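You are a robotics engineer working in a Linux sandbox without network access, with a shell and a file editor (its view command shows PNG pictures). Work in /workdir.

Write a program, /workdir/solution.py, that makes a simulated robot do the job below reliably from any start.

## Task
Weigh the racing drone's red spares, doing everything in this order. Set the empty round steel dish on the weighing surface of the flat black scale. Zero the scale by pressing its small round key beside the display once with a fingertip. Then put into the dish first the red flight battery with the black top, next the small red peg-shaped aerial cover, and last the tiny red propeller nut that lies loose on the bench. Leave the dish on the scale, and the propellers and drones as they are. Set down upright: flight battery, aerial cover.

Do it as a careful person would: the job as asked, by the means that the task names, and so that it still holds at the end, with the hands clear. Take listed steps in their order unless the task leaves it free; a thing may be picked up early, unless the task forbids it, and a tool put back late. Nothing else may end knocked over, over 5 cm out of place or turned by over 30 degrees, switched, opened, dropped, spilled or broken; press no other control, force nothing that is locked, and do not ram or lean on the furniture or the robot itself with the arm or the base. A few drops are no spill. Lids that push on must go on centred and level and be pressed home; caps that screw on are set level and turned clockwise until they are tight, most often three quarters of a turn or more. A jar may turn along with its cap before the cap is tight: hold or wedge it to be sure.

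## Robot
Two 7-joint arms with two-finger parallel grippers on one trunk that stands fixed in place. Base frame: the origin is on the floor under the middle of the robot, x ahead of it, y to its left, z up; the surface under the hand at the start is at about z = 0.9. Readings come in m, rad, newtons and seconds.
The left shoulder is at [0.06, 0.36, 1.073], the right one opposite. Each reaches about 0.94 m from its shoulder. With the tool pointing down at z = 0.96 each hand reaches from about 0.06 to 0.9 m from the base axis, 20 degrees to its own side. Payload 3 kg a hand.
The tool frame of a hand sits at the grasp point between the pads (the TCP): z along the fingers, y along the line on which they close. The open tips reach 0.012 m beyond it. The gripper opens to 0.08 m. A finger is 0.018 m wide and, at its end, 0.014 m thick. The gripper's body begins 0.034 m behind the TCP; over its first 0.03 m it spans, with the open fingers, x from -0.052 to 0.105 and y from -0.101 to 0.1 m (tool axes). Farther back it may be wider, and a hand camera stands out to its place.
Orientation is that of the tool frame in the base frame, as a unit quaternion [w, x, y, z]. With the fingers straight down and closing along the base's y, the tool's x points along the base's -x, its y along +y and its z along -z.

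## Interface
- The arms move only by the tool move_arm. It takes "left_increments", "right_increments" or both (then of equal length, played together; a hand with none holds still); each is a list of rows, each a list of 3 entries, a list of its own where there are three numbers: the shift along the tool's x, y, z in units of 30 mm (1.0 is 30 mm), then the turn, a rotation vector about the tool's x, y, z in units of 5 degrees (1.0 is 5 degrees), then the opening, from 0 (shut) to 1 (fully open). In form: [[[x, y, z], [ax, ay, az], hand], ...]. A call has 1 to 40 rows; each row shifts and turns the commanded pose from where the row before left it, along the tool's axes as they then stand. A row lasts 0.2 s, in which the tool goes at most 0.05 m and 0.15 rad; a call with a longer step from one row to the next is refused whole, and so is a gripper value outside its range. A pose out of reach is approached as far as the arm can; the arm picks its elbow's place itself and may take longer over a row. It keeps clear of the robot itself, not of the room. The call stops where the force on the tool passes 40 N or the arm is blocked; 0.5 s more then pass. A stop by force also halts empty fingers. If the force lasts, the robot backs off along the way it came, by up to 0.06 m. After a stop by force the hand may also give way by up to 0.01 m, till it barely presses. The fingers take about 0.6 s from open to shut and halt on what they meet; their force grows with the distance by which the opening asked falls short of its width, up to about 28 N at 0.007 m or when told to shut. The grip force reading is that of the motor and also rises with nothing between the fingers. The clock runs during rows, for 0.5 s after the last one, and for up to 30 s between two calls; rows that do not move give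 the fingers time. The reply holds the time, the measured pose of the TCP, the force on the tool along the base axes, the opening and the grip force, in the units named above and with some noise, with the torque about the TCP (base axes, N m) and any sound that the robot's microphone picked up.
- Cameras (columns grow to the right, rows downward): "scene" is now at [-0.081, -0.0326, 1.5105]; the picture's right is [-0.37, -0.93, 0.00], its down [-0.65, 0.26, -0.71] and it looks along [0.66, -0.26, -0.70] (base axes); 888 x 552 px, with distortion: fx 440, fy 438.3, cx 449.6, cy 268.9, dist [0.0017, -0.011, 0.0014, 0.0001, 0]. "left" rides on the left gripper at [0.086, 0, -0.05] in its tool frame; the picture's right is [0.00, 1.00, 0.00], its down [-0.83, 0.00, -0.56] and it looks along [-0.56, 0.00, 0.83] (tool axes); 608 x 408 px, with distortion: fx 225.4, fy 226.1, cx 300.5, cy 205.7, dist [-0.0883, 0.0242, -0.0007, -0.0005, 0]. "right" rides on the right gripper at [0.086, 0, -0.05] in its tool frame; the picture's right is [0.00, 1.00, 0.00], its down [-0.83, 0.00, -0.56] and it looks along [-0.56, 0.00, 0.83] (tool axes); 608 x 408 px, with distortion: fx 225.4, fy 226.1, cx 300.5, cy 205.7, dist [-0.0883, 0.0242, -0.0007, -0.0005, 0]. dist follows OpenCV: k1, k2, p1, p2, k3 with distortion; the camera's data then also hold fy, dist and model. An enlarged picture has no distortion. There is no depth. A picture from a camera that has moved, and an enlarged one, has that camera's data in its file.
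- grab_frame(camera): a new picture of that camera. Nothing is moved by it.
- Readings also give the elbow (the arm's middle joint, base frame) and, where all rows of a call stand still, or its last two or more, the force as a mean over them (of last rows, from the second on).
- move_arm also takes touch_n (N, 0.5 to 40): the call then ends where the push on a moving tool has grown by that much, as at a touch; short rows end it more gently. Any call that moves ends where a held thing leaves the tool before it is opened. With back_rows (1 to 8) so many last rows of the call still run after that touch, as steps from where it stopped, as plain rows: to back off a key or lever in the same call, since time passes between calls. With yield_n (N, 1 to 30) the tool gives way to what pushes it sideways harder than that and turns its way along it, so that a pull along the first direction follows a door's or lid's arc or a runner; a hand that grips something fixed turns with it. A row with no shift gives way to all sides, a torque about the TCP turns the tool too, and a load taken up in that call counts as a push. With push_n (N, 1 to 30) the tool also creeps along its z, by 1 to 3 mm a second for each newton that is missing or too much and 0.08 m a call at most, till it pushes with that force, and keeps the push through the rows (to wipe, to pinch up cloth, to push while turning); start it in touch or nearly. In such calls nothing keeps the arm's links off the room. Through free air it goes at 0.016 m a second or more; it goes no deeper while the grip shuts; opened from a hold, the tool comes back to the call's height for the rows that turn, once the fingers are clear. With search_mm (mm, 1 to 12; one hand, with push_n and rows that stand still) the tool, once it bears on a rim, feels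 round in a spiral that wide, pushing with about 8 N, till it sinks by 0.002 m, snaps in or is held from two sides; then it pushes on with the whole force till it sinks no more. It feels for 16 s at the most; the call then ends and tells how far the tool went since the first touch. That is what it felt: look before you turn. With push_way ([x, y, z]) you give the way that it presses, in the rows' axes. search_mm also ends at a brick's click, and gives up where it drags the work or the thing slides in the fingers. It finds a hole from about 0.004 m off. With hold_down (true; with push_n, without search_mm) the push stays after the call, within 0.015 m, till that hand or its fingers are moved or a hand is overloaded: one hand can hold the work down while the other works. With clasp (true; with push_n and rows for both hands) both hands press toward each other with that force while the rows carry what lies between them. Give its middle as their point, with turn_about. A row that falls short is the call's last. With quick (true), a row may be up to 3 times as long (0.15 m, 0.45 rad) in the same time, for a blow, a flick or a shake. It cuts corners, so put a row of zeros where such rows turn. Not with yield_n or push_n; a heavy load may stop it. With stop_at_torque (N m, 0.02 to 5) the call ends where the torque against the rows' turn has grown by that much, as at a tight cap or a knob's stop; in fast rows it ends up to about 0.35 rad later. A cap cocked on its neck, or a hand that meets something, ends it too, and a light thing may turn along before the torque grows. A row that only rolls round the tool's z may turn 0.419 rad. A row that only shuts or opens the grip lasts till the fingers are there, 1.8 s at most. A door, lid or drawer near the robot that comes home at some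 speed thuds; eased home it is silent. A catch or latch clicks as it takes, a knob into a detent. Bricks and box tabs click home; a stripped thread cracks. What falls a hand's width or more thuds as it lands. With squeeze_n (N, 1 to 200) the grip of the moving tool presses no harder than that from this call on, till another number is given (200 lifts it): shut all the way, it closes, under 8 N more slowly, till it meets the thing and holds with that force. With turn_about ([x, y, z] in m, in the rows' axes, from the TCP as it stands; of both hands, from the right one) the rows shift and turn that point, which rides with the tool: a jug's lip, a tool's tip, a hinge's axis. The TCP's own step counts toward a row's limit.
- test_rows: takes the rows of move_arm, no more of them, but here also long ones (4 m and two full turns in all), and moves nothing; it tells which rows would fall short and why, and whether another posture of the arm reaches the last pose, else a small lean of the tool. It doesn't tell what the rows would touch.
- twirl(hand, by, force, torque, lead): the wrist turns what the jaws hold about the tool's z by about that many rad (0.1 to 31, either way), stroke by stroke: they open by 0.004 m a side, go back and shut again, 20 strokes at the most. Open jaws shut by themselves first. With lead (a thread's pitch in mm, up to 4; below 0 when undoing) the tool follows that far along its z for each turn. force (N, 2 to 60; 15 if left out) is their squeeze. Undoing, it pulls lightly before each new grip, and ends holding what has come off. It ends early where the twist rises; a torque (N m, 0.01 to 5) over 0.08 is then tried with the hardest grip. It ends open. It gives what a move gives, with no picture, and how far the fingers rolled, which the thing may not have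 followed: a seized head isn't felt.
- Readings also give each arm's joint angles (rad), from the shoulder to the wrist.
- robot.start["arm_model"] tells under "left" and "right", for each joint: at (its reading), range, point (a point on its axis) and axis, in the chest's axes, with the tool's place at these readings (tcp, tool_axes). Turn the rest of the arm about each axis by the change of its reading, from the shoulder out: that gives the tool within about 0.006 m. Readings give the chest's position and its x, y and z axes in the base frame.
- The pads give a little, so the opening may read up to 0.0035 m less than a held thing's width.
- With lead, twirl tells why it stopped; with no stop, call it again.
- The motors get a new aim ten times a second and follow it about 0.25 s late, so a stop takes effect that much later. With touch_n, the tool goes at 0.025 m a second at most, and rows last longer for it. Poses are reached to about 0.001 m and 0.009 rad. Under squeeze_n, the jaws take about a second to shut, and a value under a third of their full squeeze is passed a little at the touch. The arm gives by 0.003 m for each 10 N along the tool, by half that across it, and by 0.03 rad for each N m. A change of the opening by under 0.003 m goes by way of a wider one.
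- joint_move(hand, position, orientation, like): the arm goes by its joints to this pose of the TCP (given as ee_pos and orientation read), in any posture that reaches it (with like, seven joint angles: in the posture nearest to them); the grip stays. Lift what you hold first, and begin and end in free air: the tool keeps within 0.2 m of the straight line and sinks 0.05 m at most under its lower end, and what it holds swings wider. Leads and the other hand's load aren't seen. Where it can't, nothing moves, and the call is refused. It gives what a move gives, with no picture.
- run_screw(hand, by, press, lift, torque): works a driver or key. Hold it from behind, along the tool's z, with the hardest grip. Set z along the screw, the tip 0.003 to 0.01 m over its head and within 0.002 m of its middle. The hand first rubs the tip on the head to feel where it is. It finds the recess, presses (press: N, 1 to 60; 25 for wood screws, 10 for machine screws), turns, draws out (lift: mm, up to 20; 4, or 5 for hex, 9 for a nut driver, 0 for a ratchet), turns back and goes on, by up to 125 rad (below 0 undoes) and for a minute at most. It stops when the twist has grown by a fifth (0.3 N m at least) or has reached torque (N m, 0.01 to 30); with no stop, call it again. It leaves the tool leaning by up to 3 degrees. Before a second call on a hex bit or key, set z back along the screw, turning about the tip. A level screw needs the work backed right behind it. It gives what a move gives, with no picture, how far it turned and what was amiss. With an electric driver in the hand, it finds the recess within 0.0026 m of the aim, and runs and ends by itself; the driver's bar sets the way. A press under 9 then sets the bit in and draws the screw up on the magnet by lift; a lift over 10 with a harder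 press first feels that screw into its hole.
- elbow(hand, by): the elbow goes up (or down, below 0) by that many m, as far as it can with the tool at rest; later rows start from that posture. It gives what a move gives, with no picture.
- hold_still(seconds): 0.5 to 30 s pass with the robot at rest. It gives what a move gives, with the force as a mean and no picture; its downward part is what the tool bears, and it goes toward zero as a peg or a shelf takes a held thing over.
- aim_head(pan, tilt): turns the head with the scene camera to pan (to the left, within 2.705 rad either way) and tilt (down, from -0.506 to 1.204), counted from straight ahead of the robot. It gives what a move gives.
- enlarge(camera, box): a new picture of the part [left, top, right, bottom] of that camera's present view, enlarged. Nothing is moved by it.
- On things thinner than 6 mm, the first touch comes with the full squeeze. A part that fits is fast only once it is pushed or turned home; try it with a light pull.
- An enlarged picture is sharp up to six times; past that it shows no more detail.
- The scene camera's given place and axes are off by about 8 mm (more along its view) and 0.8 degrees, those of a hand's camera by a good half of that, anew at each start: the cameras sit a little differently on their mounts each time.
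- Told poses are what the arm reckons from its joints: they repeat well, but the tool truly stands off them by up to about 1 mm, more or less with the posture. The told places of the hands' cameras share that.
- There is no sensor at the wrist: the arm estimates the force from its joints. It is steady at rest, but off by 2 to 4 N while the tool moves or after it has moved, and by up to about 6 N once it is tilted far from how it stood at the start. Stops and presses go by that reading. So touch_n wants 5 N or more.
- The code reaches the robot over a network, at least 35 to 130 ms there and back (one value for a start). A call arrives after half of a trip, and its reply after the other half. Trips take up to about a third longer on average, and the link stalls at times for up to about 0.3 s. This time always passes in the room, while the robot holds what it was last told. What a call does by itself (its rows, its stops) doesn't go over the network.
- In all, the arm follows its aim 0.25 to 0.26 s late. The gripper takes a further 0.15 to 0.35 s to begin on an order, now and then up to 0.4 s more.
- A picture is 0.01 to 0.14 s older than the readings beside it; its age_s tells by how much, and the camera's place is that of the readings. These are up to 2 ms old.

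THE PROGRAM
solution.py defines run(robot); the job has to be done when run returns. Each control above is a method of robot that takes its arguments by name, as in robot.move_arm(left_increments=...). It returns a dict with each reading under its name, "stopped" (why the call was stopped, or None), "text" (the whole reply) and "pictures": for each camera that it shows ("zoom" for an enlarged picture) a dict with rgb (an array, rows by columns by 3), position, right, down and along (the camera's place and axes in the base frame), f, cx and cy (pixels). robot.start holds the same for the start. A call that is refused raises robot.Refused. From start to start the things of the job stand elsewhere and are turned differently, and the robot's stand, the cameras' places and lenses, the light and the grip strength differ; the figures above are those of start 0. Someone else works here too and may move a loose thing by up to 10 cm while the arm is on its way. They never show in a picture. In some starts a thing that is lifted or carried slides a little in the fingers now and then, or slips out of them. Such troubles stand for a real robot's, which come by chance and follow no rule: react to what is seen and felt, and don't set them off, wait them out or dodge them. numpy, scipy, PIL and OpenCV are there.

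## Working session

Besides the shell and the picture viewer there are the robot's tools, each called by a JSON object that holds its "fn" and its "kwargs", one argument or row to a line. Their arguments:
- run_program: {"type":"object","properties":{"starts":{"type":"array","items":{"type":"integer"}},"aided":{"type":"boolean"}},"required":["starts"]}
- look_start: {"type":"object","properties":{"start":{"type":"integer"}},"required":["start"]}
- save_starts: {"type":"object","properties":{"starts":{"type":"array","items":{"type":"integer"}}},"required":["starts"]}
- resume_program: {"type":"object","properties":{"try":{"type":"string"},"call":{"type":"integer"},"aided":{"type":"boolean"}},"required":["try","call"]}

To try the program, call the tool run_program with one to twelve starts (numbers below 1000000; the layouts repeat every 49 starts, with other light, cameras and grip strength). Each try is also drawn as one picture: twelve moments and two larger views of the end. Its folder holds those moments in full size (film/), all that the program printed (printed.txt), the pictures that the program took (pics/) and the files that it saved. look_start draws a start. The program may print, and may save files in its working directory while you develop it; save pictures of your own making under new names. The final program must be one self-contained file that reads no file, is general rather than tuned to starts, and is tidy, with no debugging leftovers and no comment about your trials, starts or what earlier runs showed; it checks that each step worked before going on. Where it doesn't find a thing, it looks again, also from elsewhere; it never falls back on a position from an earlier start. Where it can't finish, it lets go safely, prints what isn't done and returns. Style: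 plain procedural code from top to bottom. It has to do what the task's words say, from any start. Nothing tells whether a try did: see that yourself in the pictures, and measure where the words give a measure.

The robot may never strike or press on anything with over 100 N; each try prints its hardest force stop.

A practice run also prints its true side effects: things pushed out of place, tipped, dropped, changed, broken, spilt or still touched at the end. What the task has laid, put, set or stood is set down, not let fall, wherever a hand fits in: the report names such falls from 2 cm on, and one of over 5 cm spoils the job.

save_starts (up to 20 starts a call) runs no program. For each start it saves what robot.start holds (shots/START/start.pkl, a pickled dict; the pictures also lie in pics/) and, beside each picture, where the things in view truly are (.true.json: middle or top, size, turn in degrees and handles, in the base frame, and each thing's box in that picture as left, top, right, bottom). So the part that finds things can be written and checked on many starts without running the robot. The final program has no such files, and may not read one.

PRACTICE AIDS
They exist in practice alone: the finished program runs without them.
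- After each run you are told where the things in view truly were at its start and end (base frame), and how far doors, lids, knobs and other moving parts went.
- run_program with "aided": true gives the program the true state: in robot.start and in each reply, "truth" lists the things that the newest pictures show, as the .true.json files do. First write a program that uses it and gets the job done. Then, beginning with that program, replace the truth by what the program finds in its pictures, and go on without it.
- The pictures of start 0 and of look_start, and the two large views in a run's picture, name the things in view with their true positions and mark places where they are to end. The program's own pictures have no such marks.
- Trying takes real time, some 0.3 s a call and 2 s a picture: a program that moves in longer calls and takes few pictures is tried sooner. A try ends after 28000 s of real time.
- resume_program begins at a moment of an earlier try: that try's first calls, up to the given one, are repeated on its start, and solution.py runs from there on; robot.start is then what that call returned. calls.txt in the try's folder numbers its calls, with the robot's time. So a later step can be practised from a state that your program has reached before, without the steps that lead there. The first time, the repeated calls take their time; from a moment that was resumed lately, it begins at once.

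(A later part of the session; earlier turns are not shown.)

```bash
cd /workdir && cat src/e_job.py
```

```text
# ---------------------------------------------------------------- picking and placing

def all_grasps(name):
    """Both hands' grasps as (merit, hand, stance), the best first; those like one that failed count for less."""
    grasps = []
    for hand in SIDE:
        for merit, stance in plan_grasps(hand, name):
            failures = sum(norm(stance[0] - position) < 0.01 and np.trace(stance[1].T @ axes) > 2.85
                           for position, axes, _ in state['failed'])
            grasps.append((max(merit - 0.25 * failures, min(merit, -0.3)) - 0.1 * (hand == 'left'), hand, stance))
    if not grasps:
        raise RuntimeError(f'the {name} is out of reach')
    return sorted(grasps, key=lambda grasp: -grasp[0])


def pick(hand, name, stance, confirmed):
    """Come down on a thing, looking at it on the way, grip it and lift it. Tells if that worked.

    Unless its place has just been confirmed, the hand turns back where it does not see the thing.
    """
    engage(hand)
    arms[hand]['gap'] = OPENING[name]
    over = {'dish': 0.05, 'battery': 0.045, 'cover': 0.032, 'nut': 0.02}[name]
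    if not travel(hand, raised(hand, stance, over + 0.05)):
        return False
    for height in (over, 0):
        fit = refine(name, [snap(hand)], *things[name], 0.003)
        shift = fit[1] - things[name][0]
        if norm(shift) < 0.008 and accept(name, fit, 0.75):
            stance = (stance[0] + shift, *stance[1:])
        elif not confirmed:
            return False
        shift_to(hand, raised(hand, stance, height), 0.005, touch_n=9)
    if arrived(hand, stance):
        if name == 'nut':
            feel_down(hand)
        set_gap(hand, 0.0, squeeze_n=14 if name in ('cover', 'nut') else 200)
    if arms[hand]['gap'] or not gripping(hand, name):
        set_gap(hand, OPENING[name])
        shift_to(hand, raised(hand, stance, over))
        return False
    position, axes = held_as(name, stance_of(hand))
    if name != 'dish':
        position[1] -= (position - axes[:, 2] * (position @ axes[:, 2]))[1]     # the fingers centre it
    arms[hand]['load'] = (name, (position, axes))
    draw_out(hand, name)
    shift_to(hand, raised(hand, stance_of(hand), HOVER[name] + 0.005), 0.008)
    return still_held(hand)


def feel_down(hand):
    """Lower the fingertips onto what the flat nut lies on, and slide them around it.

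    The scale's edge would tip under the touch. Where the nut has rolled under that edge, the scale is eased aside.
    """
    position, axes, _ = stance_of(hand)
    if abs(things['nut'][0][2] - BENCH - HEIGHT['scale']) > 0.005:
        follow(hand, [(position - UP * 0.006, axes)], 0.001, touch_n=5)
        position = stance_of(hand)[0] + UP * 0.0003
    way = (middle('nut') - position) * [1, 1, 0]
    way *= norm(way) > 0.003
    follow(hand, [(position, axes), (position + way, axes)], 0.002)
    if distance_to('scale', middle('nut')) < 0.02:
        for name in things.keys() - {'nut'}:
            if middle(name)[2] > middle('nut')[2]:
                things[name] = (things[name][0] + 0.7 * way, things[name][1])


def draw_out(hand, name):
    """Slide the load out from under whatever overhangs it, such as a propeller's blade."""
    position, axes, swivel = stance_of(hand)
    far, yaws = lattice(np.linspace(0, 1, 12), range(0, 360, 20)).T
    shifts = (0.025 + 1.4 * RADIUS[name]) * far[:, None] * spin(yaws)[..., 0]
    points = point_of(name, hull(name)) + UP * 0.015
    if room(points + UP * 0.02, name).min() < 0.008:
        joints, reached = posture(hand, position + shifts, axes, np.full(len(shifts), swivel))
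        merit = (ramp(room(points + shifts[:, None], name).min(1), 0, 0.014)
                 + ease(hand, joints, OPENING[name], name) - 0.4 * far - 9 * ~reached)
        shift = shifts[merit.argmax()]
        for share in (0, 1):
            shift_to(hand, (position + share * shift + UP * 0.002, axes, swivel), 0.005)


def lower(hand):
    """Lower the load till it touches. Tells if that was low enough for it to be borne."""
    name = arms[hand]['load'][0]
    snap(hand), snap_head(middle(name))  #DEBUG
    for _ in range(4):
        position, axes, _ = stance_of(hand)
        drop = point_of(name, hull(name))[:, 2].min() - ground(name, middle(name))[2]
        touched = follow(hand, [(position - UP * (max(drop, 0) + 0.008), axes)], 0.002, touch_n=6)
        if not still_held(hand):
            break
        if touched and position[2] - stance_of(hand)[0][2] > drop - HOVER[name]:
            return True
    return False


def let_go(hand):
    """Open the fingers, at first only a little, and rise clear of the load."""
    name = arms[hand]['load'][0]
    set_gap(hand, float(reading(hand, 'finger_gap')) + 0.006)
    set_gap(hand, OPENING[name] - 0.004)
    arms[hand]['load'] = None
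    axes = things[name][1]
    things[name] = (ground(name, middle(name)), spin(np.degrees(np.arctan2(axes[1, 0], axes[0, 0]))))
    shift_to(hand, raised(hand, stance_of(hand), 0.08), 0.01)


def put(hand, goals):
    """Set the load down on the best of the goals, or else on the bench. Tells if it was held to the end."""
    name, held = arms[hand]['load']
    for places in (goals, on_bench):
        stance = plan_place(hand, name, held, stance_of(hand), places(name))[1]
        borne = stance and travel(hand, raised(hand, stance, HOVER[name] + 0.005)) and lower(hand)
        if not still_held(hand):
            return False
        if borne:
            break
    let_go(hand)
    return True


def touch(hand, stance, force):
    """Bring the shut fingertips down to a stance and on till they feel that force. Tells if the hand got there."""
    engage(hand)
    arms[hand]['gap'] = 0.0
    if not travel(hand, raised(hand, stance, 0.06)):
        return False
    shift_to(hand, raised(hand, stance, 0.012))
    follow(hand, [(stance[0] - UP * 0.006, stance[1])], 0.002, touch_n=force)
    return True


def nudge(name):
    """Draw a thing that lies against something toward open space, with the fingertips on its top."""
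    ways = spin(np.arange(0, 360, 15))[..., 0]
    top = 2 * middle(name) - ground(name, middle(name))
    stroke = 0.025 * unit(room(top + (RADIUS[name] + 0.008) * ways, name) @ ways)
    merit, hand, stance = plan_touch(name, top - 0.2 * stroke, stroke)
    if merit > 0.3 and touch(hand, stance, 5):
        position, axes, _ = stance_of(hand)
        follow(hand, [(position + stroke + UP * height, axes) for height in (0, 0.004)], 0.002)
        shift_to(hand, raised(hand, stance_of(hand), 0.06))
        search(name)


def look_at_scale():
    """Find the scale and what is on it anew, after the hand has met something where it expected nothing."""
    for name in things:
        if name == 'scale' or things[name][0][2] > BENCH + 0.01:
            search(name)
    state['bumps'] = 0


def transfer(name, goals, confirmed):
    """One attempt at moving a thing to a goal, or to a better place for a new grasp; then look at it."""
    grasps = all_grasps(name)
    goals = goals if upright(name) else on_bench
    merit, hand, stance = plan_transfer(name, grasps, goals(name))
    awkward = merit < min(grasps[0][0] - 0.15, -1 if name in state['regrasped'] else 0.3)
    if awkward and goals is not on_bench:
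        goals = on_bench
        merit, hand, stance = plan_transfer(name, grasps, goals(name))
    if hand is None or clearances(hand, posture(hand, *stance)[0], OPENING[name], name, BENCH)[:7].min() < -0.008:
        raise RuntimeError(f'there is no room to grasp the {name}')
    done = pick(hand, name, stance, confirmed) and put(hand, goals)
    if not done:
        state['failed'].append(stance)
    elif goals is on_bench:
        state['regrasped'].append(name)
    if not (done and accept(name, locate(name, [snap(hand)], things[name][0], 0.018)) and upright(name)):
        search(name)
    if state['bumps']:
        look_at_scale()
    return done


def in_place(name):
    """Whether a thing, as last seen, is where the job wants it."""
    if name == 'dish':
        return norm(things[name][0] - point_of('scale', PAN)) < 0.014
    inside = norm(things[name][0] - point_of('dish', UP * DISH_FLOOR[1])) < DISH_FLOOR[0] - RADIUS[name] / 2
    return inside and upright(name)


def bring(name, goals):
    """Move a thing to one of the goals. If it falls there, it is taken up again and set down."""
    confirmed, fallen_in = False, 0
    for _ in range(16):
        before = middle(name)
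        done = transfer(name, goals, confirmed)
        there = (done and upright(name)) if goals is on_bench else in_place(name)
        fallen_in = fallen_in + 1 if there else 0
        if there and (done or fallen_in > 3):
            return
        confirmed = norm(middle(name) - before) < 0.005
        if not done and not upright(name) and (confirmed or all_grasps(name)[0][0] < -0.5):
            nudge(name)
    raise RuntimeError(f'the {name} does not get to its place')


def cut_off(name):
    """Whether the dish and the battery, once on the scale, would be in the arm's way, or add to a tight reach."""
    now, actual = all_grasps(name)[0][0], dict(things)
    for other, goals in (('dish', on_scale), ('battery', in_dish)):
        spots, axes, costs = goals(other)
        things[other] = (spots[costs.argmin()], axes[0])
    later = all_grasps(name)[0][0]
    things.update(actual)
    state['cut'] = now, later  #DEBUG
    return later < max(now - 0.15, -0.6)


# ---------------------------------------------------------------- the scale

def read_display():
    """Look at the display: how long its writing is, or None if it is not where it should be."""
    view = look_over(point_of('scale', DISPLAY), 150)
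    step = 0.0005
    across, along = np.arange(-0.018, 0.018, step), np.arange(-0.036, 0.036, step)
    row, column, _ = pixels(view, point_of('scale', DISPLAY + lattice(across, along, [0])))
    colour = balanced(view)[row, column].reshape(len(across), -1, 3)
    r, g, b = cv2.split(cv2.GaussianBlur(colour, (0, 0), 2))
    green = ndimage.binary_opening((g > r + 1) & (g > b + 3), iterations=2)
    state['green'] = green.mean()  #DEBUG
    rows, columns = (np.flatnonzero(green.mean(axis) > 0.45) for axis in (1, 0))
    if len(rows) < 20 or len(columns) < 40:
        return None
    ink = colour[..., 1] < 0.75 * ndimage.grey_closing(colour[..., 1], 11)
    ink = ndimage.binary_opening(ink[rows[0] + 6:rows[-1] - 5, columns[0] + 6:columns[-1] - 5])
    written = np.flatnonzero(ink.sum(0) > 2)
    return np.ptp(written) * step if len(written) else None


def press_key():
    """Press the zero key. Tells if it clicked."""
    _, hand, stance = plan_touch('scale', point_of('scale', KEY))
    clicked = touch(hand, stance, 7) and 'click' in state['readings']['text']
    shift_to(hand, raised(hand, stance_of(hand), 0.06))
    return clicked


def zero_scale():
    """Press the key with the dish in its place; a press that took is never repeated."""
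    for _ in range(4):
        before = read_display()
        if before is None:
            search('scale')
        if not in_place('dish'):
            bring('dish', on_scale)
            continue
        clicked = press_key()
        after = read_display()
        if after and after < ZERO_WRITING:
            return
        if clicked:
            print('The key clicked, but zero could not be read on the display.')
            return
    raise RuntimeError('the zero key does not respond')


# ---------------------------------------------------------------- the job

def check_result():
    """Look into the dish from three sides, and say what is not in its place."""
    views = [look_over(things['dish'][0], yaw, 0.22) for yaw in (170, 90, 10)] + [snap_head(middle('dish'))]
    for name in ('battery', 'cover', 'nut'):
        if not (accept(name, locate(name, views, things[name][0], 0.02), 0.7) and in_place(name)):
            print(f'Not done: the {name} is not seen in its place.')


def run(robot):
    state.update(robot=robot, readings=robot.start, regrasped=[], failed=[], bumps=0,
                 outlines={name: outline(name, 0.35 * SIGHTS, 500) for name in HEIGHT})
    mounts.update({camera: np.zeros(6) for camera in ('scene', 'left', 'right')})
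    arms.update({hand: {'gap': 0.08, 'swivel': 0.0, 'drift': 0.0, 'load': None, 'parked': True} for hand in SIDE})
    to_do = ['dish onto the scale', 'zeroing', 'battery into the dish', 'cover into the dish', 'nut into the dish']
    try:
        survey()
        if cut_off('cover'):
            bring('cover', on_bench)
        bring('dish', on_scale)
        to_do.pop(0)
        zero_scale()
        to_do.pop(0)
        for name in ('battery', 'cover', 'nut'):
            bring(name, in_dish)
            to_do.pop(0)
        check_result()
    except (RuntimeError, robot.Refused) as trouble:
        print(f'Stopped because {trouble}. Not done: {", ".join(to_do) or "the last check"}.')
    for hand in SIDE:
        if still_held(hand):
            put(hand, on_bench)
        park(hand)
```

```bash
cd /workdir && tail -30 runs/038_start41/log.txt | cut -c1-220; ls runs/038_start41 runs/038_start41/pics | tail -30; cat src/z_dev.py
```

```text
  313 put -> True
  313 SHIFT aerial cover [0.364, 0.039, 0.946] [0.362, 0.069, 0.946] 0
  314 snap -> view 55 left
  314 accept -> nut True 0.80 [0.331 0.03  0.935] z[0. 0. 1.] yaw 0 TRUE [0.331, 0.031, 0.935] yaw -173.0 tilt 0 foot 0.932
  314 route -> None z 1.07 [ 89 127 165 174 172 171  53  15] 
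  318    #211 m l [0.3189, 0.0647, 1.0675] y180 l15 b0 s0 sw10 q 0.7,-0.6,0.3,2.7 gap 0.0223 F [-0.8, 0.8, 2.5] 
  318 travel -> ok
  319 snap -> view 56 left
  319 route -> None z 1.07 [ 89 127 165 170 126  93  38  39] 
  328    #214 m l [0.348, 0.0818, 1.0678] y60 l15 b0 s0 sw28 q -0.1,-0.6,0.7,2.5 gap 0.0223 F [0.3, -1.3, -0.8] 
  329    #215 m l [0.3479, 0.0819, 1.0677] y60 l15 b-0 s0 sw28 q -0.1,-0.6,0.7,2.5 gap 0.0223 F [0.4, -1.4, -0.5] 
  329 travel -> ok
  330 snap -> view 57 left
  330 route -> None z 1.07 [ 89 134 171 168 127 103  53  44] 
  334    #218 m l [0.3583, 0.0653, 1.0671] y-0 l15 b0 s0 sw15 q -0.1,-0.3,0.7,2.3 gap 0.0223 F [-0.6, 0.7, 2.7] 
  334 travel -> ok
  335 snap -> view 58 left
  335 snap -> view 59 scene
  335 accept -> battery True 0.69 [0.319 0.086 0.969] z[0. 0. 1.] yaw 19 TRUE [0.316, 0.088, 0.971] yaw 18.0 tilt 0 foot 0.932
  335 accept -> cover True 0.39 [0.362 0.064 0.942] z[ 0.8 -0.6 -0.2] yaw 144 TRUE [0.362, 0.069, 0.946] yaw 18.0 tilt 0 foot 0.932
  335 accept -> nut True 0.77 [0.331 0.031 0.935] z[0. 0. 1.] yaw 0 TRUE [0.331, 0.031, 0.935] yaw -173.0 tilt 0 foot 0.932
  335 route -> None z 1.33 [ 74 143 177 136 107  84  20  27] 
  342    #222 m l [0.4199, 0.4506, 1.3297] y-50 l0 b-0 s0 sw-2 q -0.2,-0.5,-0.0,1.9 gap 0.0223 F [-1.3, -0.5, 0.1] 
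  342 travel -> ok
  342 END scale TRUE [0.35, 0.06, 0.909] yaw 90.0 tilt 0 foot 0.9
  342 END dish TRUE [0.335, 0.063, 0.939] yaw -56.0 tilt 0 foot 0.918
  342 END battery TRUE [0.316, 0.088, 0.971] yaw 18.0 tilt 0 foot 0.932
  342 END cover TRUE [0.362, 0.069, 0.946] yaw 18.0 tilt 0 foot 0.932
  342 END nut TRUE [0.331, 0.031, 0.935] yaw -173.0 tilt 0 foot 0.932
  342 real 548 cpu 56
188_right.json
188_right.png
196_right.json
196_right.png
211_right.json
211_right.png
212_zoom.json
212_zoom.png
219_right.json
219_right.png
224_left.json
224_left.png
227_left.json
227_left.png
236_left.json
236_left.png
237_zoom.json
237_zoom.png
243_left.json
243_left.png
246_left.json
246_left.png
251_left.json
251_left.png
254_left.json
254_left.png
255_zoom.json
255_zoom.png
257_zoom.json
257_zoom.png


# ---- development shim
import pickle, time, traceback
np.set_printoptions(precision=3, suppress=True, linewidth=220)
_LOG = open('log.txt', 'w')
_T = {}; _V = []; _S = []
_N = {'scale': 'kitchen scale', 'dish': 'steel parts dish', 'battery': 'flight battery', 'cover': 'aerial cover', 'nut': 'propeller nut'}
def _log(*a):
    print('%5.0f' % state['readings']['time'], *a, file=_LOG, flush=True)
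def _desc(h, st):
    if st is None: return 'None'
    y, b, l = Rotation.from_matrix(st[1] @ np.diag([-1., 1, -1])).as_euler('ZXY', degrees=True)
    return '%s %s y%.0f l%.0f b%.0f s%.0f' % (h[0], np.round(st[0], 4).tolist(), y, l, b, st[2])
def _true(n):
    t = _T.get(_N[n])
    return '' if not t else 'TRUE %s yaw %s tilt %s foot %s' % (t['centre'], t.get('yaw'), t.get('tilt'), t['foot_top_z'][0])
class _Robot:
    def __init__(s, r): s.r = r; s.start = r.start; s.Refused = r.Refused; s.n = 0
    def __getattr__(s, k):
        def f(**a):
            s.n += 1
            try: r = getattr(s.r, k)(**a)
            except s.Refused as e:
                _log('   REFUSED', k, e); raise
            for t in r.get('truth') or []:
                if t['name'] == 'propeller nut':
                    c = t['centre']; near = any(arms[h]['load'] and arms[h]['load'][0] == 'nut' and norm(stance_of(h)[0] - c) < .03 for h in arms)
                    if not (near or c[2] < .925 or ('steel parts dish' in _T and norm(np.subtract(c, _T['steel parts dish']['centre'])) < .07)): continue
                o = _T.get(t['name']); held = [_N[arms[h]['load'][0]] for h in arms if arms[h]['load']]
                if o and t['name'] in _N.values() and t['name'] not in held and norm(np.subtract(o['centre'], t['centre'])) > .004: _log('SHIFT', t['name'], o['centre'], t['centre'], t.get('tilt'))
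                _T[t['name']] = t
            if k in ('move_arm', 'joint_move') and gains:
                h = a.get('hand') or list(a)[0].split('_')[0]; state['readings'] = r; st = stance_of(h)
                q = reading(h, 'joint angles'); F = frames(h, q); u = unit(F[4][0] - F[0][0]); e = F[3][0] - F[0][0]; l = unit(np.cross(UP, u))
                _log('   #%d' % s.n, k[0], _desc(h, st), 'sw%.0f' % (-SIDE[h] * np.degrees(np.arctan2(e @ l, e @ np.cross(u, l)))), 'q', ','.join('%.1f' % x for x in q[:4]), 'gap', r[h + '_finger_gap'], 'F', r[h + '_wrist_force'], r['stopped'] or '', *[l for l in r['text'].split('\n') if 'heard' in l])
            return r
        return f
def _wrap(name, before=None, after=None):
    g = globals()[name]
    def f(*a, **k):
        if before: _log(name, before(*a, **k))
        r = g(*a, **k)
        if after: _log(name, '->', after(r, *a, **k))
        return r
    globals()[name] = f
def _fit(r, n, fit, *a):
    if fit[1] is None: return n + ' nothing'
    return '%s %s %.2f %s z%s yaw %.0f %s' % (n, r, fit[0], fit[1] + fit[2][:, 2] * HEIGHT[n] / 2, np.round(fit[2][:, 2], 1), np.degrees(np.arctan2(fit[2][1, 0], fit[2][0, 0])), _true(n))
def _keep(v, *a):
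    _V.append(({k: (cv2.imencode('.png', x)[1] if k in ('rgb', 'seen') else x) for k, x in v.items() if k not in ('classes', 'colour')}, dict(_T), dict(things), {h: (stance_of(h), dict(arms[h])) for h in SIDE}))
    held = [arms[h]['load'][0] for h in SIDE if arms[h]['load'] and h == v['camera']]
    if held: _log('HELD', held[0], middle(held[0]), _true(held[0]))
    return 'view %d %s' % (len(_V) - 1, v['camera'])
def _shares(h, n, st):
    if st is None: return ''
    return np.round(1000 * clearances(h, posture(h, *st)[0], OPENING[n] - .002, n, ground(n, st[0])[2])).astype(int)
_wrap('accept', after=_fit); _wrap('snap', after=_keep)
_wrap('pick', lambda h, n, st, k: '%s %s %s' % (n, _desc(h, st), _shares(h, n, st)), lambda r, *a: r)
_wrap('put', lambda h, g: g.__name__, lambda r, *a: r); _wrap('search', lambda n: n); _wrap('nudge', lambda n: n); _wrap('lower', lambda h: _shares(h, arms[h]['load'][0], raised(h, stance_of(h), -.02)))
_wrap('plan_transfer', after=lambda r, n, g, *a: '%s %.2f of %.2f' % (n, r[0], g[0][0]))
_wrap('cut_off', after=lambda r, n: '%s %s' % (r, np.round(state['cut'], 2))); _wrap('read_display', after=lambda r: '%s %.2f' % (r, state['green'])); _wrap('press_key', after=lambda r: r)
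_wrap('travel', after=lambda r, h, g: 'ok' if r else 'FAILED ' + _desc(h, g))
def _route(r, h, g):
    n = arms[h]['load'] and arms[h]['load'][0]; z = frames(h, r)[-1][0][:, 2]
    return '%s z %s %s %s' % (n, np.round(z if n else z.max(), 2), np.round(1000 * clearances(h, between(r, .03), float(reading(h, 'finger_gap')), n, BENCH).min(0)).astype(int), '%.0f' % (14 * load_room(h, between(r, .03)).min()) if n else '')
_wrap('route', after=_route)
_run = run
def run(robot):
    t = time.time()
    try: _run(_Robot(robot))
    except Exception: traceback.print_exc(); _log(traceback.format_exc())
    if 'dish' in things:
        c = project(state['head'], middle('dish') + UP * .02); state['robot'].enlarge(camera='scene', box=[int(c[0] - 89), int(c[1] - 55), int(c[0] + 89), int(c[1] + 55)])
    for n in _N: _log('END', n, _true(n))
    _log('real %.0f cpu %.0f' % (time.time() - t, time.process_time()))
    pickle.dump((_V, dict(mounts), dict(gains), {k: state.get(k) for k in ('heights', 'bare')}), open('views.pkl', 'wb'))
```

```bash
cd /workdir && cat src/a_head.py src/b_pictures.py
```

```text
"""Weigh the racing drone's red spares.

The hands first fly over the bench to calibrate the cameras, map the clutter and find the
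things. Every grasp and set-down is then chosen for its clearance in that map, corrected by a
close look, and checked by the finger gap and by another look.
"""
import itertools

import cv2
import numpy as np
from scipy import ndimage
from scipy.optimize import least_squares
from scipy.spatial import KDTree
from scipy.spatial.transform import Rotation

UP = np.array([0.0, 0.0, 1.0])
BENCH = 0.9
SIDE = {'left': 1, 'right': -1}

# Shapes of the things, each in a frame at the middle of its foot with z up.
HEIGHT = {'scale': 0.018, 'dish': 0.042, 'battery': 0.074, 'cover': 0.029, 'nut': 0.007}
RADIUS = {'scale': 0.095, 'dish': 0.074, 'battery': 0.025, 'cover': 0.0125, 'nut': 0.006}
DISH_FLOOR = (0.0615, 0.014)                # radius and height
PAN = np.array([-0.018, 0.0, 0.018])        # middle of the weighing surface
KEY = np.array([0.074, 0.049, 0.021])       # top of the zero key
DISPLAY = np.array([0.074, 0.0, 0.018])     # middle of the display
ZERO_WRITING = 0.036                        # "0 g" is shorter than this on it, a weight is longer

# The grid over the bench in which the clutter is mapped.
CELL = 0.004
CORNER = np.array([0.14, -0.62, BENCH])
CELLS = np.array([240, 300, 90])

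# Directions, spread evenly over the sphere, from which the things' outlines are tabulated.
SIGHTS = np.array([(np.sqrt(1 - z * z) * np.cos(2.39996 * k), np.sqrt(1 - z * z) * np.sin(2.39996 * k), z)
                   for k, z in enumerate(np.linspace(-1, 1, 400))])

rng = np.random.default_rng(0)
state = {}      # the robot, its last readings and the maps
mounts = {}     # camera -> shift and turn of the camera on its mount
gains = {}      # camera -> white balance
things = {}     # name -> (position, axes) where it was last seen
arms = {}       # hand -> commanded opening, elbow swivel and load


# ---------------------------------------------------------------- geometry

def unit(v):
    return v / np.maximum(np.linalg.norm(v, axis=-1, keepdims=True), 1e-9)


def dot(a, b):
    return (a * b).sum(-1, keepdims=True)


def norm(v):
    return np.linalg.norm(v, axis=-1)


def ramp(x, zero, one):
    return np.clip((x - zero) / (one - zero), 0, 1)


def apply(axes, v):
    return (axes @ np.asarray(v)[..., None])[..., 0]


def turn(order, *degrees):
    """Rotation matrices from Euler angles, which may be arrays."""
    angles = np.stack(np.broadcast_arrays(*degrees), -1).astype(float)
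    return Rotation.from_euler(order, angles, degrees=True).as_matrix()


def spin(yaw):
    return turn('ZX', yaw, 0)


def tool_axes(yaw, lean=0, bank=0):
    """Fingers down, turned by yaw, banked along the closing line and leant about it."""
    return turn('ZXY', yaw, bank, lean) @ np.diag([-1.0, 1.0, -1.0])


def lattice(*ticks):
    return np.stack(np.meshgrid(*ticks, indexing='ij'), -1).reshape(-1, len(ticks))


def block(*excess):
    """Signed distance to a box or cylinder, from the excess over each of its bounds."""
    excess = np.stack(excess)
    return np.sqrt((np.maximum(excess, 0) ** 2).sum(0)) + np.minimum(excess.max(0), 0)


def solid(name, points):
    """Signed distance to a thing from points in its own frame."""
    x, y, z = np.moveaxis(points, -1, 0)
    r, level = np.hypot(x, y), np.maximum(-z, z - HEIGHT[name])
    if name == 'scale':
        return block(block(abs(x) - 0.08, abs(y) - 0.059) - 0.015, level)
    if name == 'battery':
        return block(abs(x) - 0.0172, abs(y) - 0.0155, level + 0.002) - 0.002
    if name == 'dish':
        wall = 0.94 * (r - RADIUS[name]) + 0.34 * (HEIGHT[name] - z)
        return np.minimum(block(abs(wall + 0.001) - 0.0015, level),
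                          block(wall, np.maximum(-z, z - DISH_FLOOR[1])))
    shaft, flange = (0.008, 0.003) if name == 'cover' else (0.0042, 0.002)
    return np.minimum(block(r - shaft, level), block(r - RADIUS[name], np.maximum(-z, z - flange)))


def distance_to(name, points):
    position, axes = things[name]
    return solid(name, (points - position) @ axes)


def point_of(name, local):
    position, axes = things[name]
    return position + apply(axes, local)


def middle(name):
    return point_of(name, UP * HEIGHT[name] / 2)


def ground(name, points):
    """The points, lowered onto what would bear that thing there: bench, scale or dish."""
    points = points * [1, 1, 0] + UP * BENCH
    if name != 'scale':
        points[..., 2] += HEIGHT['scale'] * (distance_to('scale', points + UP * 0.01) < 0)
    if name not in ('scale', 'dish'):
        floor = point_of('dish', UP * DISH_FLOOR[1])
        inside = norm((points - floor)[..., :2]) < DISH_FLOOR[0]
        points[..., 2] = np.where(inside, floor[2], points[..., 2])
    return points


# ---------------------------------------------------------------- pictures

def make_view(camera, picture):
    """An undistorted picture with its camera's data and a mask of the usable pixels."""
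    lens = np.array([[picture['f'], 0, picture['cx']],
                     [0, picture.get('fy', picture['f']), picture['cy']], [0, 0, 1.0]])
    distortion = np.array(picture.get('dist', np.zeros(5)), float)
    rgb = cv2.undistort(np.asarray(picture['rgb'], np.uint8), lens, distortion)
    view = {'camera': camera, 'lens': lens, 'rgb': rgb, 'seen': np.ones(rgb.shape[:2], np.uint8),
            'enough': 0.6, 'position': np.array(picture['position'], float),
            'axes': np.column_stack([picture['right'], picture['down'], picture['along']])}
    correct_mount(view)
    return view


def correct_mount(view):
    error = mounts[view['camera']]
    view['eye'] = view['position'] + view['axes'] @ error[:3]
    view['matrix'] = view['lens'] @ (view['axes'] @ Rotation.from_rotvec(error[3:]).as_matrix()).T


def project(view, points):
    pixel = (points - view['eye']) @ view['matrix'].T
    return pixel[..., :2] / np.maximum(pixel[..., 2:], 1e-3)


def pixels(view, points):
    """Rows and columns of points in a view, and which of them it shows."""
    pixel = project(view, points).round().astype(int)
    height, width = view['seen'].shape
    row, column = pixel[..., 1].clip(0, height - 1), pixel[..., 0].clip(0, width - 1)
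    return row, column, (row == pixel[..., 1]) & (column == pixel[..., 0]) & (view['seen'][row, column] > 0)


def mask_fingers(view, position, axes, gap):
    for side in (-1, 1):
        corners = np.array([(x, side * (gap / 2 + y), z)
                            for z, wide, thick in ((0.013, 0.011, 0.017), (-0.034, 0.015, 0.045))
                            for x in (-wide, wide) for y in (-0.002, thick)])
        outline = cv2.convexHull(project(view, position + corners @ axes.T).astype(np.int32))
        cv2.fillConvexPoly(view['seen'], outline, 0)


def mask_load(name, view):
    """A copy of a view without the things that stand on this one; less of it then has to show."""
    view = dict(view, seen=view['seen'].copy())
    for other, (foot, _) in things.items():
        if foot[2] > things[name][0][2] + 0.01 and norm(foot - things[name][0]) < RADIUS[name]:
            corners = project(view, point_of(other, 1.1 * hull(other))).astype(np.int32)
            cv2.fillConvexPoly(view['seen'], cv2.convexHull(corners), 0)
            view['enough'] = 0.15
    return view


def calibrate(views):
    """Find how the cameras sit on their mounts: rays to the same feature have to meet."""
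    sift, features = cv2.SIFT_create(contrastThreshold=0.015, enable_precise_upscale=True), []
    for view in views:
        grey = 255 * (cv2.cvtColor(view['rgb'], cv2.COLOR_RGB2GRAY) / 255) ** 0.7
        keys, codes = sift.detectAndCompute(grey.astype(np.uint8), view['seen'])
        features.append(([(*key.pt, 1) for key in keys], np.sqrt(codes / codes.sum(1, keepdims=True))))
    pairs, spots = [], []
    for i, j in itertools.combinations(range(len(views)), 2):
        if norm(views[i]['eye'] - views[j]['eye']) > 0.02:
            for best, second in cv2.BFMatcher().knnMatch(features[i][1], features[j][1], k=2):
                if best.distance < 0.75 * second.distance:
                    pairs.append((i, j))
                    spots.append((features[i][0][best.queryIdx], features[j][0][best.trainIdx]))
    pairs, spots = np.array(pairs), np.array(spots)

    def misses(errors):
        mounts.update(zip(mounts, errors.reshape(3, 6)))
        for view in views:
            correct_mount(view)
        rays = unit(apply(np.linalg.inv([view['matrix'] for view in views])[pairs], spots))
        base = np.diff(np.array([view['eye'] for view in views])[pairs], axis=1)
        skew = dot(np.cross(rays[:, 0], rays[:, 1]), base[:, 0])[:, 0]
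        return np.r_[225 * skew / norm(norm(np.cross(base, rays))), errors / 0.02]

    errors = np.zeros(18)
    for limit in (10, 1.5, 0.8):
        good = abs(misses(errors)[:len(pairs)]) < limit
        pairs, spots = pairs[good], spots[good]
        errors = least_squares(misses, errors, loss='soft_l1', f_scale=0.3, x_scale=0.005).x
    misses(errors)


def white_balance(views):
    """Channel gains that give the bench, which fills most of these views, its beige."""
    points = lattice(np.arange(0.35, 0.85, 0.01), np.arange(-0.3, 0.3, 0.01), [BENCH])
    colours = []
    for view in views:
        row, column, shown = pixels(view, points)
        colours.append(view['rgb'][row, column][shown] + 0.5)
    colours = np.vstack(colours)
    colours = colours[(colours[:, 1] > 105) & (colours[:, 1] < 215)]
    return np.median((colours[:, 1:2] + [14, 0, -21]) / colours, 0).astype(np.float32)


RED, DARK, PALE, GREEN, GLOSSY, STEEL, EDGE, BARE, NOT_RED, PLAIN = range(10)


def balanced(view):
    return cv2.GaussianBlur(view['rgb'].astype(np.float32), (0, 0), 0.7) * gains[view['camera']]


def classify(view):
    """Give each pixel its share in the classes above."""
    r, g, b = cv2.split(balanced(view))
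    tinge = g - (r + b) / 2
    red = ramp((r - 1.5 * g + 0.5 * b) / (r + 25), 0.1, 0.38)
    bare = (ramp((r - b) / np.minimum(0.2 * g + 3, 17), 0.75, 1.25) * ramp(r - b, 60, 50)
            * ramp(abs(tinge - 3), 11, 7) * ramp(g, 32, 45) * (1 - red))
    steel = (1 - bare) * (1 - red)
    dark = steel * ramp(g, 110, 60)
    green = ramp(tinge, 3, 8) * ramp(g - r, 0, 5) * ramp(g - r, 40, 30) * ramp(g, 60, 90)
    light = cv2.GaussianBlur(np.log(g + 30), (0, 0), 0.6)
    edge = cv2.magnitude(cv2.Sobel(light, -1, 1, 0), cv2.Sobel(light, -1, 0, 1))
    edge = cv2.GaussianBlur(ramp(edge, 0.1, 0.5), (0, 0), 1.5)
    view['classes'] = (255 * cv2.merge([
        red, dark, (1 - red) * ramp(g, 60, 100), green, (steel * (1 - green) + dark) / 2, steel * (1 - 0.6 * edge),
        edge, bare, 1 - red, (1 - red) * (1 - 0.7 * steel * ramp(g, 80, 45))])).astype(np.uint8)


# ---------------------------------------------------------------- the map of the clutter

def stereo_points(first, second):
    """Points on whatever is not bare bench, from two views side by side."""
    base = second['eye'] - first['eye']
    right, focal = unit(base), 300
    down = unit(np.cross(first['matrix'][2], right))
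    level = np.array([[focal, 0, 500], [0, focal, 270], [0, 0, 1]]) @ [right, down, np.cross(right, down)]
    pair = [cv2.warpPerspective((255 * ramp(balanced(view), 0, 255) ** 0.6).astype(np.uint8),
                                level @ np.linalg.inv(view['matrix']), (900, 540)) for view in (first, second)]
    matcher = cv2.StereoSGBM_create(0, 96, 5, 300, 2400, 1, uniquenessRatio=12, speckleWindowSize=60,
                                    speckleRange=1, mode=cv2.STEREO_SGBM_MODE_HH)
    shift = np.zeros(pair[0].shape[:2])
    for top in range(0, 512, 128):      # in overlapping strips, which takes far less memory
        shift[top + 14:top + 142] = matcher.compute(*(image[top:top + 156] for image in pair))[14:142] / 16
    row, column = np.nonzero(shift > 15)
    depth = focal * norm(base) / shift[row, column]
    points = first['eye'] + depth[:, None] * np.c_[column, row, np.ones(len(row))] @ np.linalg.inv(level).T
    for view in (first, second):
        row, column, shown = pixels(view, points)
        points = points[shown & (ndimage.maximum_filter(view['classes'][..., BARE], 3)[row, column] < 128)]
    return points


def cells_of(points):
    index = ((points - CORNER) / CELL).round().astype(int).clip(0, CELLS - 1)
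    return index[..., 0], index[..., 1], index[..., 2]


def seen_through(views, points):
    """In how many of the views bare bench shows at these points."""
    count = np.zeros(len(points), int)
    for view in views:
        row, column, shown = pixels(view, points)
        count += shown & (ndimage.minimum_filter(view['classes'][..., BARE], 3)[row, column] > 128)
    return count


def map_heights(views):
    """The height of the clutter over each cell of the bench, and where the bench is bare."""
    hits, votes = np.zeros(CELLS, np.uint8), np.zeros(CELLS, np.uint8)
    for first, second in zip(views[::2], views[1::2]):
        points = stereo_points(first, second)
        hit = np.zeros(CELLS, np.uint8)
        hit[cells_of(points[((points > CORNER) & (points < CORNER + CELL * CELLS)).all(1)])] = 1
        hits += hit
        votes += ndimage.maximum_filter(hit, (1, 1, 3))
    cells = np.argwhere((votes >= 2) & (2 * hits > ndimage.maximum_filter(hits, (1, 1, 5))))
    cells = cells[seen_through(views, CORNER + CELL * cells) < 3]
    cells = cells[KDTree(cells).query_ball_point(cells, 2, np.inf, return_length=True) > 6]
    state['heights'] = np.zeros(CELLS[:2])
    np.maximum.at(state['heights'], (cells[:, 0], cells[:, 1]), CELL * cells[:, 2])
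    state['bare'] = seen_through(views, bench_cells().reshape(-1, 3)).reshape(CELLS[:2]) >= 3


def bench_cells():
    return CORNER + CELL * lattice(range(CELLS[0]), range(CELLS[1]), [0]).reshape(*CELLS[:2], 3)


def map_clutter():
    """Take the things of the job out of the map, and tabulate the distance to what is left."""
    heights, bare = state['heights'], state['bare']
    for name, (position, _) in things.items():
        if name == 'scale':
            under = distance_to(name, bench_cells()) < 0.008
        else:
            under = norm(bench_cells() - position) < RADIUS[name] + (0.005 if name == 'cover' else 0.012)
        low = under & (heights < min(HEIGHT[name] + 0.035, 0.082))
        heights[low], bare[low] = 0, True
        patches = ndimage.label(heights, np.ones((3, 3)))[0]
        heights[~np.isin(patches, patches[~under])] = 0     # what is higher stays only if it reaches in from outside
    low = heights < 0.06                                    # lone spikes on low clutter are noise
    heights[low] = np.minimum(heights, ndimage.percentile_filter(heights, 75, 5).clip(CELL))[low]
    np.maximum(heights, ndimage.grey_closing(heights * (heights > 0.1), 5), out=heights)     # so are holes in tall clutter
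    unseen = ndimage.distance_transform_edt(~bare & (heights == 0), CELL) > 0.014
    unseen[:np.argmax(bare.mean(1) > 0.6) + 15] = False     # the free space before the bench's front edge
    heights[unseen] = 0.3                                   # what could not be measured counts as tall
    levels, squares = CELL * np.arange(CELLS[2], dtype=np.float32), np.ones(CELLS, np.float32)
    for k, level in enumerate(levels):
        aside = ndimage.distance_transform_edt(heights < max(level, CELL) - CELL / 2, CELL).astype(np.float32)
        if not aside.all():
            np.minimum(squares[..., k:], aside[..., None] ** 2 + (levels[k:] - level) ** 2, out=squares[..., k:])
    state['room'] = np.sqrt(squares, out=squares)


# ---------------------------------------------------------------- finding the things

def outline(name, eyes, rays):
    """Cast rays from each eye (in the thing's frame) at a thing.

    Gives the points where they hit it or just pass it, and the class that a picture should show
    there; rays that pass far off come last, with the class -1.
    """
    margin = {'scale': 0.008, 'dish': 0.008, 'battery': 0.005}.get(name, 0.0035)
    centre = UP * HEIGHT[name] / 2
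    reach = np.hypot(RADIUS[name] * (1.25 if name == 'scale' else 1), centre[2]) + margin
    sight = unit(centre - eyes)[:, None]
    across = unit(np.cross(sight, [0.31, 0.53, 0.79]))
    k = np.random.default_rng(0).permutation(rays)[:, None]
    points = centre + reach * np.sqrt(k / rays) * (np.cos(2.39996 * k) * across
                                                   + np.sin(2.39996 * k) * np.cross(sight, across))
    way = unit(points - eyes[:, None])
    points = points - reach * way
    nearest, miss = points.copy(), np.ones(points.shape[:2])
    for _ in range(32):
        distance = solid(name, points)
        closer = distance < miss
        nearest[closer], miss[closer] = points[closer], distance[closer]
        points += way * (np.maximum(distance, reach / 25) * (distance > 1e-4))[..., None]
    x, y, z = np.moveaxis(nearest, -1, 0)
    paint, backdrop = RED, NOT_RED
    if name == 'scale':
        paint, backdrop = np.where((abs(x - DISPLAY[0]) < 0.0125) & (abs(y) < 0.03), GREEN, GLOSSY), BARE
    elif name == 'dish':
        ring = (z > HEIGHT[name] - 0.002) | (np.hypot(np.hypot(x, y) - DISH_FLOOR[0], z - DISH_FLOOR[1]) < 0.0015)
        paint, backdrop = np.where(ring, EDGE, STEEL), BARE
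    elif name == 'battery':
        label = (abs(y) > 0.016) & (abs(x) < 0.0155)
        black = (abs(z - 0.0355) > 0.033) | (label & (abs(z - 0.039) > 0.023))
        paint, backdrop = np.where(black, DARK, np.where(label, PALE, RED)), PLAIN
    paint = np.where(miss <= 1e-4, paint, np.where(miss < margin, backdrop, -1))
    order = np.argsort(paint < 0, axis=1, kind='stable')[:, :(paint >= 0).sum(1).max()]
    return np.take_along_axis(nearest, order[..., None], 1), np.take_along_axis(paint, order, 1)


def agreement(view, positions, axes, points, paint):
    """How well one view shows an outline in each of these poses: 0 to 1, or -1 out of sight."""
    row, column, shown = pixels(view, positions[:, None] + points @ axes.transpose(0, 2, 1))
    value = view['classes'][row, column, paint]
    score, weights, around = 0, 1e-6, 1
    for kind in np.flatnonzero(np.bincount(paint.ravel() + 1)[1:]):
        used = shown & (paint == kind)
        area = used.sum(1)
        share = (value * used).sum(1) / np.maximum(255 * area, 1)
        if kind >= BARE:
            around = {BARE: 0.7 + 0.3 * share, NOT_RED: share ** 2, PLAIN: np.sqrt(share)}[kind]
        else:
            weight = (paint == kind).sum(1) * {RED: 3, EDGE: 8, GREEN: 10}.get(kind, 1)
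            weight = np.sqrt(weight) if kind in (RED, DARK, PALE) else weight
            score, weights = score + weight * np.log(0.05 + 0.95 * share), weights + weight
    in_sight = (shown & (paint >= 0)).sum(1) > view['enough'] * (paint >= 0).sum(1)
    return np.where(in_sight, np.exp(score / weights) * around, -1)


def consensus(scores):
    """The mean over the better views, since others may be blocked; two at least, if there are two."""
    scores = -np.sort(-np.array(scores), 0)
    needed = np.maximum(np.ceil((scores >= 0).sum(0) * 0.6), min(2, len(scores)))
    return (scores.clip(0) * (np.arange(len(scores))[:, None] < needed)).sum(0) / needed


def resting_poses(name):
    """The ways a thing can rest: its axes, and the height of its middle over the ground."""
    yaws = {'scale': range(0, 360, 15), 'battery': range(0, 180, 20)}.get(name, [0])
    poses = [(spin(yaw), HEIGHT[name] / 2) for yaw in yaws]
    lying = {'battery': [(90, 0, 0.019), (90, 90, 0.019)], 'cover': [(100, 0, 0.01)]}.get(name, [])
    return poses + [(turn('ZYZ', yaw, tip, roll), height)
                    for tip, roll, height in lying for yaw in range(0, 360, 30)]


def refine(name, views, position, axes, spread, normal=UP):
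    """Slide and turn a pose in the plane with that normal till it fits best: score, position, axes."""
    centre = UP * HEIGHT[name] / 2
    pivot = position + axes @ centre
    views = [view for view in views if pixels(view, pivot)[2]] or views
    swing = 0.1 if name == 'scale' else 0.25 * (name == 'battery' or axes[:, 2] @ normal < 0.9)
    for shrink in (1, 0.7, 0.45, 0.3, 0.15):
        angles = np.unique(np.linspace(-swing, swing, 5)) * shrink
        turned = Rotation.from_rotvec(angles[:, None] * normal).as_matrix() @ axes
        which = np.arange(150) % len(turned)
        pivots = pivot + np.cross(rng.normal(size=(150, 3)), normal) * spread * shrink
        pivots[:len(turned)] = pivot
        scores = []
        for view in views:
            points, paint = outline(name, (view['eye'] - pivot) @ turned + centre, 500 + 3000 // len(views))
            scores.append(agreement(view, pivots - turned[which] @ centre, turned[which], points[which], paint[which]))
        score = consensus(scores)
        pivot, axes = pivots[score.argmax()], turned[which[score.argmax()]]
    return score.max(), pivot - axes @ centre, axes


def plug_at_foot(views, position, axes):
    """A pose of the lying battery, turned end for end unless the yellow plug shows at its foot."""
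    ticks = np.arange(-0.024, 0.025, 0.003)
    end, yellow = lattice(ticks, ticks, [0, 0.005, 0.01]), np.zeros(2)
    for view in views:
        row, column, shown = pixels(view, position + np.array([end, UP * HEIGHT['battery'] - end]) @ axes.T)
        r, g, b = np.moveaxis(balanced(view)[row, column], -1, 0)
        yellow += (shown & (g > 0.72 * r) & (g > 1.5 * b + 10)).sum(1)
    if yellow[1] > yellow[0]:
        return position + HEIGHT['battery'] * axes[:, 2], axes * [-1, 1, -1]
    return position, axes


def locate(name, views, near, reach):
    """The best fit of a thing within reach of a point: its score, position and axes."""
    step = min(RADIUS[name] / 3, 0.012 if name == 'scale' else 0.006)
    ticks = np.arange(-reach, reach, step)
    spots = ground(name, near + lattice(ticks, ticks, [0]))
    kind, hints, looks = {'scale': GLOSSY, 'dish': STEEL}.get(name, RED), 0, 0
    for view in views:
        row, column, shown = pixels(view, spots + UP * min(HEIGHT[name] / 2, 0.025))
        hint = (shown & (view['classes'][row, column, kind] > 80)).reshape(len(ticks), -1)
        hints = hints + ndimage.maximum_filter(hint, 9 if name == 'battery' else 3).ravel() * shown
        looks = looks + shown
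    clutter = ndimage.minimum_filter(state['heights'], 5)[cells_of(spots)[:2]]
    spots = spots[(hints >= 0.41 * looks) & (clutter < HEIGHT[name] + 0.02)]
    if not len(spots):
        return 0, None, None
    views = sorted(views, key=lambda view: -pixels(view, spots)[2].mean())
    rests = resting_poses(name)
    axes = np.repeat([rest[0] for rest in rests], len(spots), 0)
    positions = np.vstack([spots + UP * rest[1] for rest in rests]) - axes @ (UP * HEIGHT[name] / 2)
    points, paint = state['outlines'][name]
    for count, used in ((100, views[:4]), (400, views)):
        score = []
        for part in np.array_split(np.arange(len(axes)), len(axes) // 1500 + 1):
            sides = [(apply(axes[part].transpose(0, 2, 1), view['eye'] - positions[part]) @ SIGHTS.T).argmax(1)
                     for view in used]
            score.append(consensus([agreement(view, positions[part], axes[part], points[k, :count], paint[k, :count])
                                    for view, k in zip(used, sides)]))
        best = np.argsort(-np.concatenate(score))[:800]
        positions, axes = positions[best], axes[best]
    fits = []
    while len(positions) and len(fits) < 3:
        fits.append(refine(name, views, positions[0], axes[0], step))
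        other = (norm(positions - positions[0]) > RADIUS[name]) | (abs(axes[:, 2] - axes[0, 2]).max(1) > 0.5)
        positions, axes = positions[other], axes[other]
    state['fits'] = fits  #DEBUG
    score, position, axes = max(fits, key=lambda fit: fit[0])
    if name == 'battery' and axes[2, 2] < 0.5:
        position, axes = plug_at_foot(views, position, axes)
    return score, position, axes
```

```bash
cd /workdir && awk '$1>=255 && $1<=314' runs/038_start41/log.txt | cut -c1-200; cat runs/038_start41/printed.txt | tail -5; ls runs/038_start41; cat dev/m15.py dev/m16.py
```

```text
  256    #178 j r [0.6689, 0.0274, 0.9711] y67 l-18 b10 s11 sw11 q 0.8,0.6,-0.4,1.6 gap 0.0206 F [0.9, -1.2, 0.7] 
  261    #179 m r [0.3633, 0.0417, 0.9754] y133 l-18 b7 s0 sw0 q 0.9,0.0,-0.1,2.3 gap 0.0206 F [0.5, 0.7, -0.2] 
  261 travel -> ok
  261 lower [118 175 191 174 135  65  12   6]
  262 HELD cover [0.363 0.042 0.966] TRUE [0.363, 0.039, 0.966] yaw 18.0 tilt 0 foot 0.952
  262 snap -> view 48 right
  262 snap -> view 49 scene
  266    #183 m r [0.3637, 0.0414, 0.9557] y133 l-18 b7 s0 sw0 q 0.9,0.1,-0.1,2.3 gap 0.0206 F [1.5, -0.8, -0.2] stopped in row 12 (right hand): the force on the tool changed by as much as was asked; 
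  268    #184 m r [0.3637, 0.0414, 0.9557] y133 l-18 b7 s0 sw0 q 0.9,0.1,-0.1,2.3 gap 0.0275 F [0.8, -1.4, -0.6] 
  269    #185 m r [0.3637, 0.0414, 0.9557] y133 l-18 b7 s0 sw0 q 0.9,0.1,-0.1,2.3 gap 0.0336 F [0.4, -1.1, -0.6] 
  271    #186 m r [0.3633, 0.0416, 1.0356] y133 l-18 b7 s0 sw-0 q 0.9,-0.0,-0.1,2.2 gap 0.0336 F [0.3, 0.3, -0.7] 
  271 put -> True
  272 snap -> view 50 right
  272 accept -> cover True 0.75 [0.365 0.038 0.947] z[0. 0. 1.] yaw 0 TRUE [0.364, 0.039, 0.946] yaw 18.0 tilt 0 foot 0.932
  272 plan_transfer -> nut 0.40 of 1.01
  272 pick nut l [0.3781, -0.0756, 0.9143] y-33 l9 b0 s0 [ 76 154 151 182  98  57  14   6]
  272 route -> None z 1.33 [110 164 192 206 176 119  71  33] 
  280    #189 m r [0.4197, -0.4502, 1.3296] y50 l-0 b-0 s0 sw-21 q 0.3,-0.6,-0.4,1.9 gap 0.0336 F [0.8, 1.1, 0.0] 
  280 travel -> ok
  280 route -> None z 1.33 [ 74 154 163 126 112 111  56  44] 
  286    #190 m l [0.3776, -0.0759, 0.985] y-33 l9 b-0 s0 sw-6 q 0.4,0.2,0.6,2.1 gap 0.0258 F [0.1, 0.6, 0.1] 
  286 travel -> ok
  287 snap -> view 51 left
  287 accept -> nut True 0.83 [ 0.378 -0.077  0.903] z[0. 0. 1.] yaw 0 TRUE [0.377, -0.076, 0.903] yaw -90.0 tilt 0 foot 0.9
  290    #193 m l [0.3788, -0.0765, 0.9338] y-33 l9 b-0 s0 sw-8 q 0.4,0.3,0.6,2.1 gap 0.0258 F [0.0, 0.1, 1.2] 
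  291 snap -> view 52 left
  291 accept -> nut True 0.82 [ 0.378 -0.077  0.903] z[0. 0. 1.] yaw 0 TRUE [0.377, -0.076, 0.903] yaw -90.0 tilt 0 foot 0.9
  292    #196 m l [0.3777, -0.0771, 0.9141] y-33 l9 b0 s0 sw-9 q 0.4,0.3,0.6,2.1 gap 0.0258 F [-0.8, 1.2, 1.8] 
  294    #197 m l [0.3778, -0.0771, 0.9138] y-33 l9 b0 s0 sw-9 q 0.4,0.3,0.6,2.1 gap 0.0258 F [-0.5, 1.1, 2.2] stopped in row 4 (left hand): the force on the tool changed by as much as was asked; the 
  295    #198 m l [0.3778, -0.0772, 0.9138] y-33 l9 b0 s0 sw-9 q 0.4,0.3,0.6,2.1 gap 0.0258 F [-0.6, 1.0, 2.3] 
  297    #199 m l [0.3778, -0.0772, 0.9138] y-33 l9 b0 s0 sw-9 q 0.4,0.3,0.6,2.1 gap 0.0093 F [-0.9, 0.8, 1.6] 
  298    #200 m l [0.3777, -0.0772, 0.9332] y-33 l9 b0 s0 sw-8 q 0.4,0.3,0.6,2.1 gap 0.0093 F [-1.2, -0.7, 0.5] 
  298 pick -> True
  298 put in_dish
  298 route -> nut z [0.93 0.93 0.93 0.93 0.95 0.98 0.99 0.99 0.99 0.99 0.99 0.98 0.98 0.97] [ 77 147 153 163 112  64  11   8] 16
  304    #201 m l [0.3293, 0.0291, 0.9651] y-113 l9 b1 s0 sw6 q 0.4,-0.2,0.6,2.5 gap 0.0093 F [-1.2, 0.2, -1.8] 
  304 travel -> ok
  304 lower [ 87 151 180 160 151  43   7   3]
  305 HELD nut [0.329 0.029 0.955] TRUE [0.33, 0.03, 0.955] yaw -173.0 tilt 3 foot 0.951
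  305 snap -> view 53 left
  305 snap -> view 54 scene
  308    #205 m l [0.3295, 0.0295, 0.9457] y-113 l9 b0 s0 sw5 q 0.4,-0.1,0.6,2.6 gap 0.0093 F [-0.1, 1.2, 0.5] stopped in row 12 (left hand): the force on the tool changed by as much as was asked; the
  309    #206 m l [0.3295, 0.0295, 0.9457] y-113 l9 b0 s0 sw5 q 0.4,-0.1,0.6,2.6 gap 0.0154 F [-0.8, 1.0, -0.1] 
  311    #207 m l [0.3294, 0.0291, 0.9455] y-113 l9 b0 s0 sw5 q 0.4,-0.1,0.6,2.6 gap 0.0223 F [-0.7, 1.2, 0.1] 
  313    #208 m l [0.3288, 0.0297, 1.0261] y-113 l9 b0 s0 sw10 q 0.4,-0.3,0.5,2.5 gap 0.0223 F [0.1, 1.8, 1.0] 
  313 put -> True
  313 SHIFT aerial cover [0.364, 0.039, 0.946] [0.362, 0.069, 0.946] 0
  314 snap -> view 55 left
  314 accept -> nut True 0.80 [0.331 0.03  0.935] z[0. 0. 1.] yaw 0 TRUE [0.331, 0.031, 0.935] yaw -173.0 tilt 0 foot 0.932
  314 route -> None z 1.07 [ 89 127 165 174 172 171  53  15] 
Not done: the cover is not seen in its place.
calls.txt
film
film.png
log.txt
pics
printed.txt
solution.py
views.pkl
from off import *
r=sys.argv[1];n=sys.argv[2];ids=[int(a) for a in sys.argv[3:]]
V=loadrun('runs/'+r,ids);a=[];b=[]
for i in ids:
    v,T=V[i][:2];p,R=true(T,n);a.append(overlay(v,n,p,R,240))
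    w=dict(v,rgb=v['classes'][...,[RED,PLAIN,DARK]].copy());b.append(overlay(w,n,p,R,240))
    P,c=outline(n,((v['eye']-p)@R)[None],3000);row,col,sh=pixels(v,p+P[0]@R.T)
    print(i,{int(k):'%d %.2f'%((sh&(c[0]==k)).sum(),v['classes'][row,col,k][sh&(c[0]==k)].mean()/255) for k in np.unique(c) if k>=0})
cv2.imwrite('tmp/map.png',np.vstack([np.hstack(a),np.hstack(b)])[...,::-1])
from off import *
def crop(v,X,r,size=240):
    u=project(v,X);k=r*v['lens'][0,0]/((X-v['eye'])@v['matrix'][2])/(size/2)
    M=np.array([[k,0,u[0]-size/2*k],[0,k,u[1]-size/2*k]]);return cv2.warpAffine(bright(v),M,(size,size),flags=cv2.WARP_INVERSE_MAP|cv2.INTER_CUBIC)
if __name__=='__main__':
    rows=[]
    V=loadrun('runs/035_start7',[])
    ims=[crop(V[i][0],np.array(V[i][1][NAME['battery']]['centre']),.06) for i in (43,44,45,46,47,48,51,52,53,54,56,57,60)]
    V=loadrun('runs/035_start44',[])
    things.update(V[45][2])
    ims+=[crop(V[i][0],point_of('scale',DISPLAY),.05) for i in (45,46)]
    cv2.imwrite('tmp/map.png',np.vstack([np.hstack(ims[k:k+5]) for k in (0,5,10)])[...,::-1])
```

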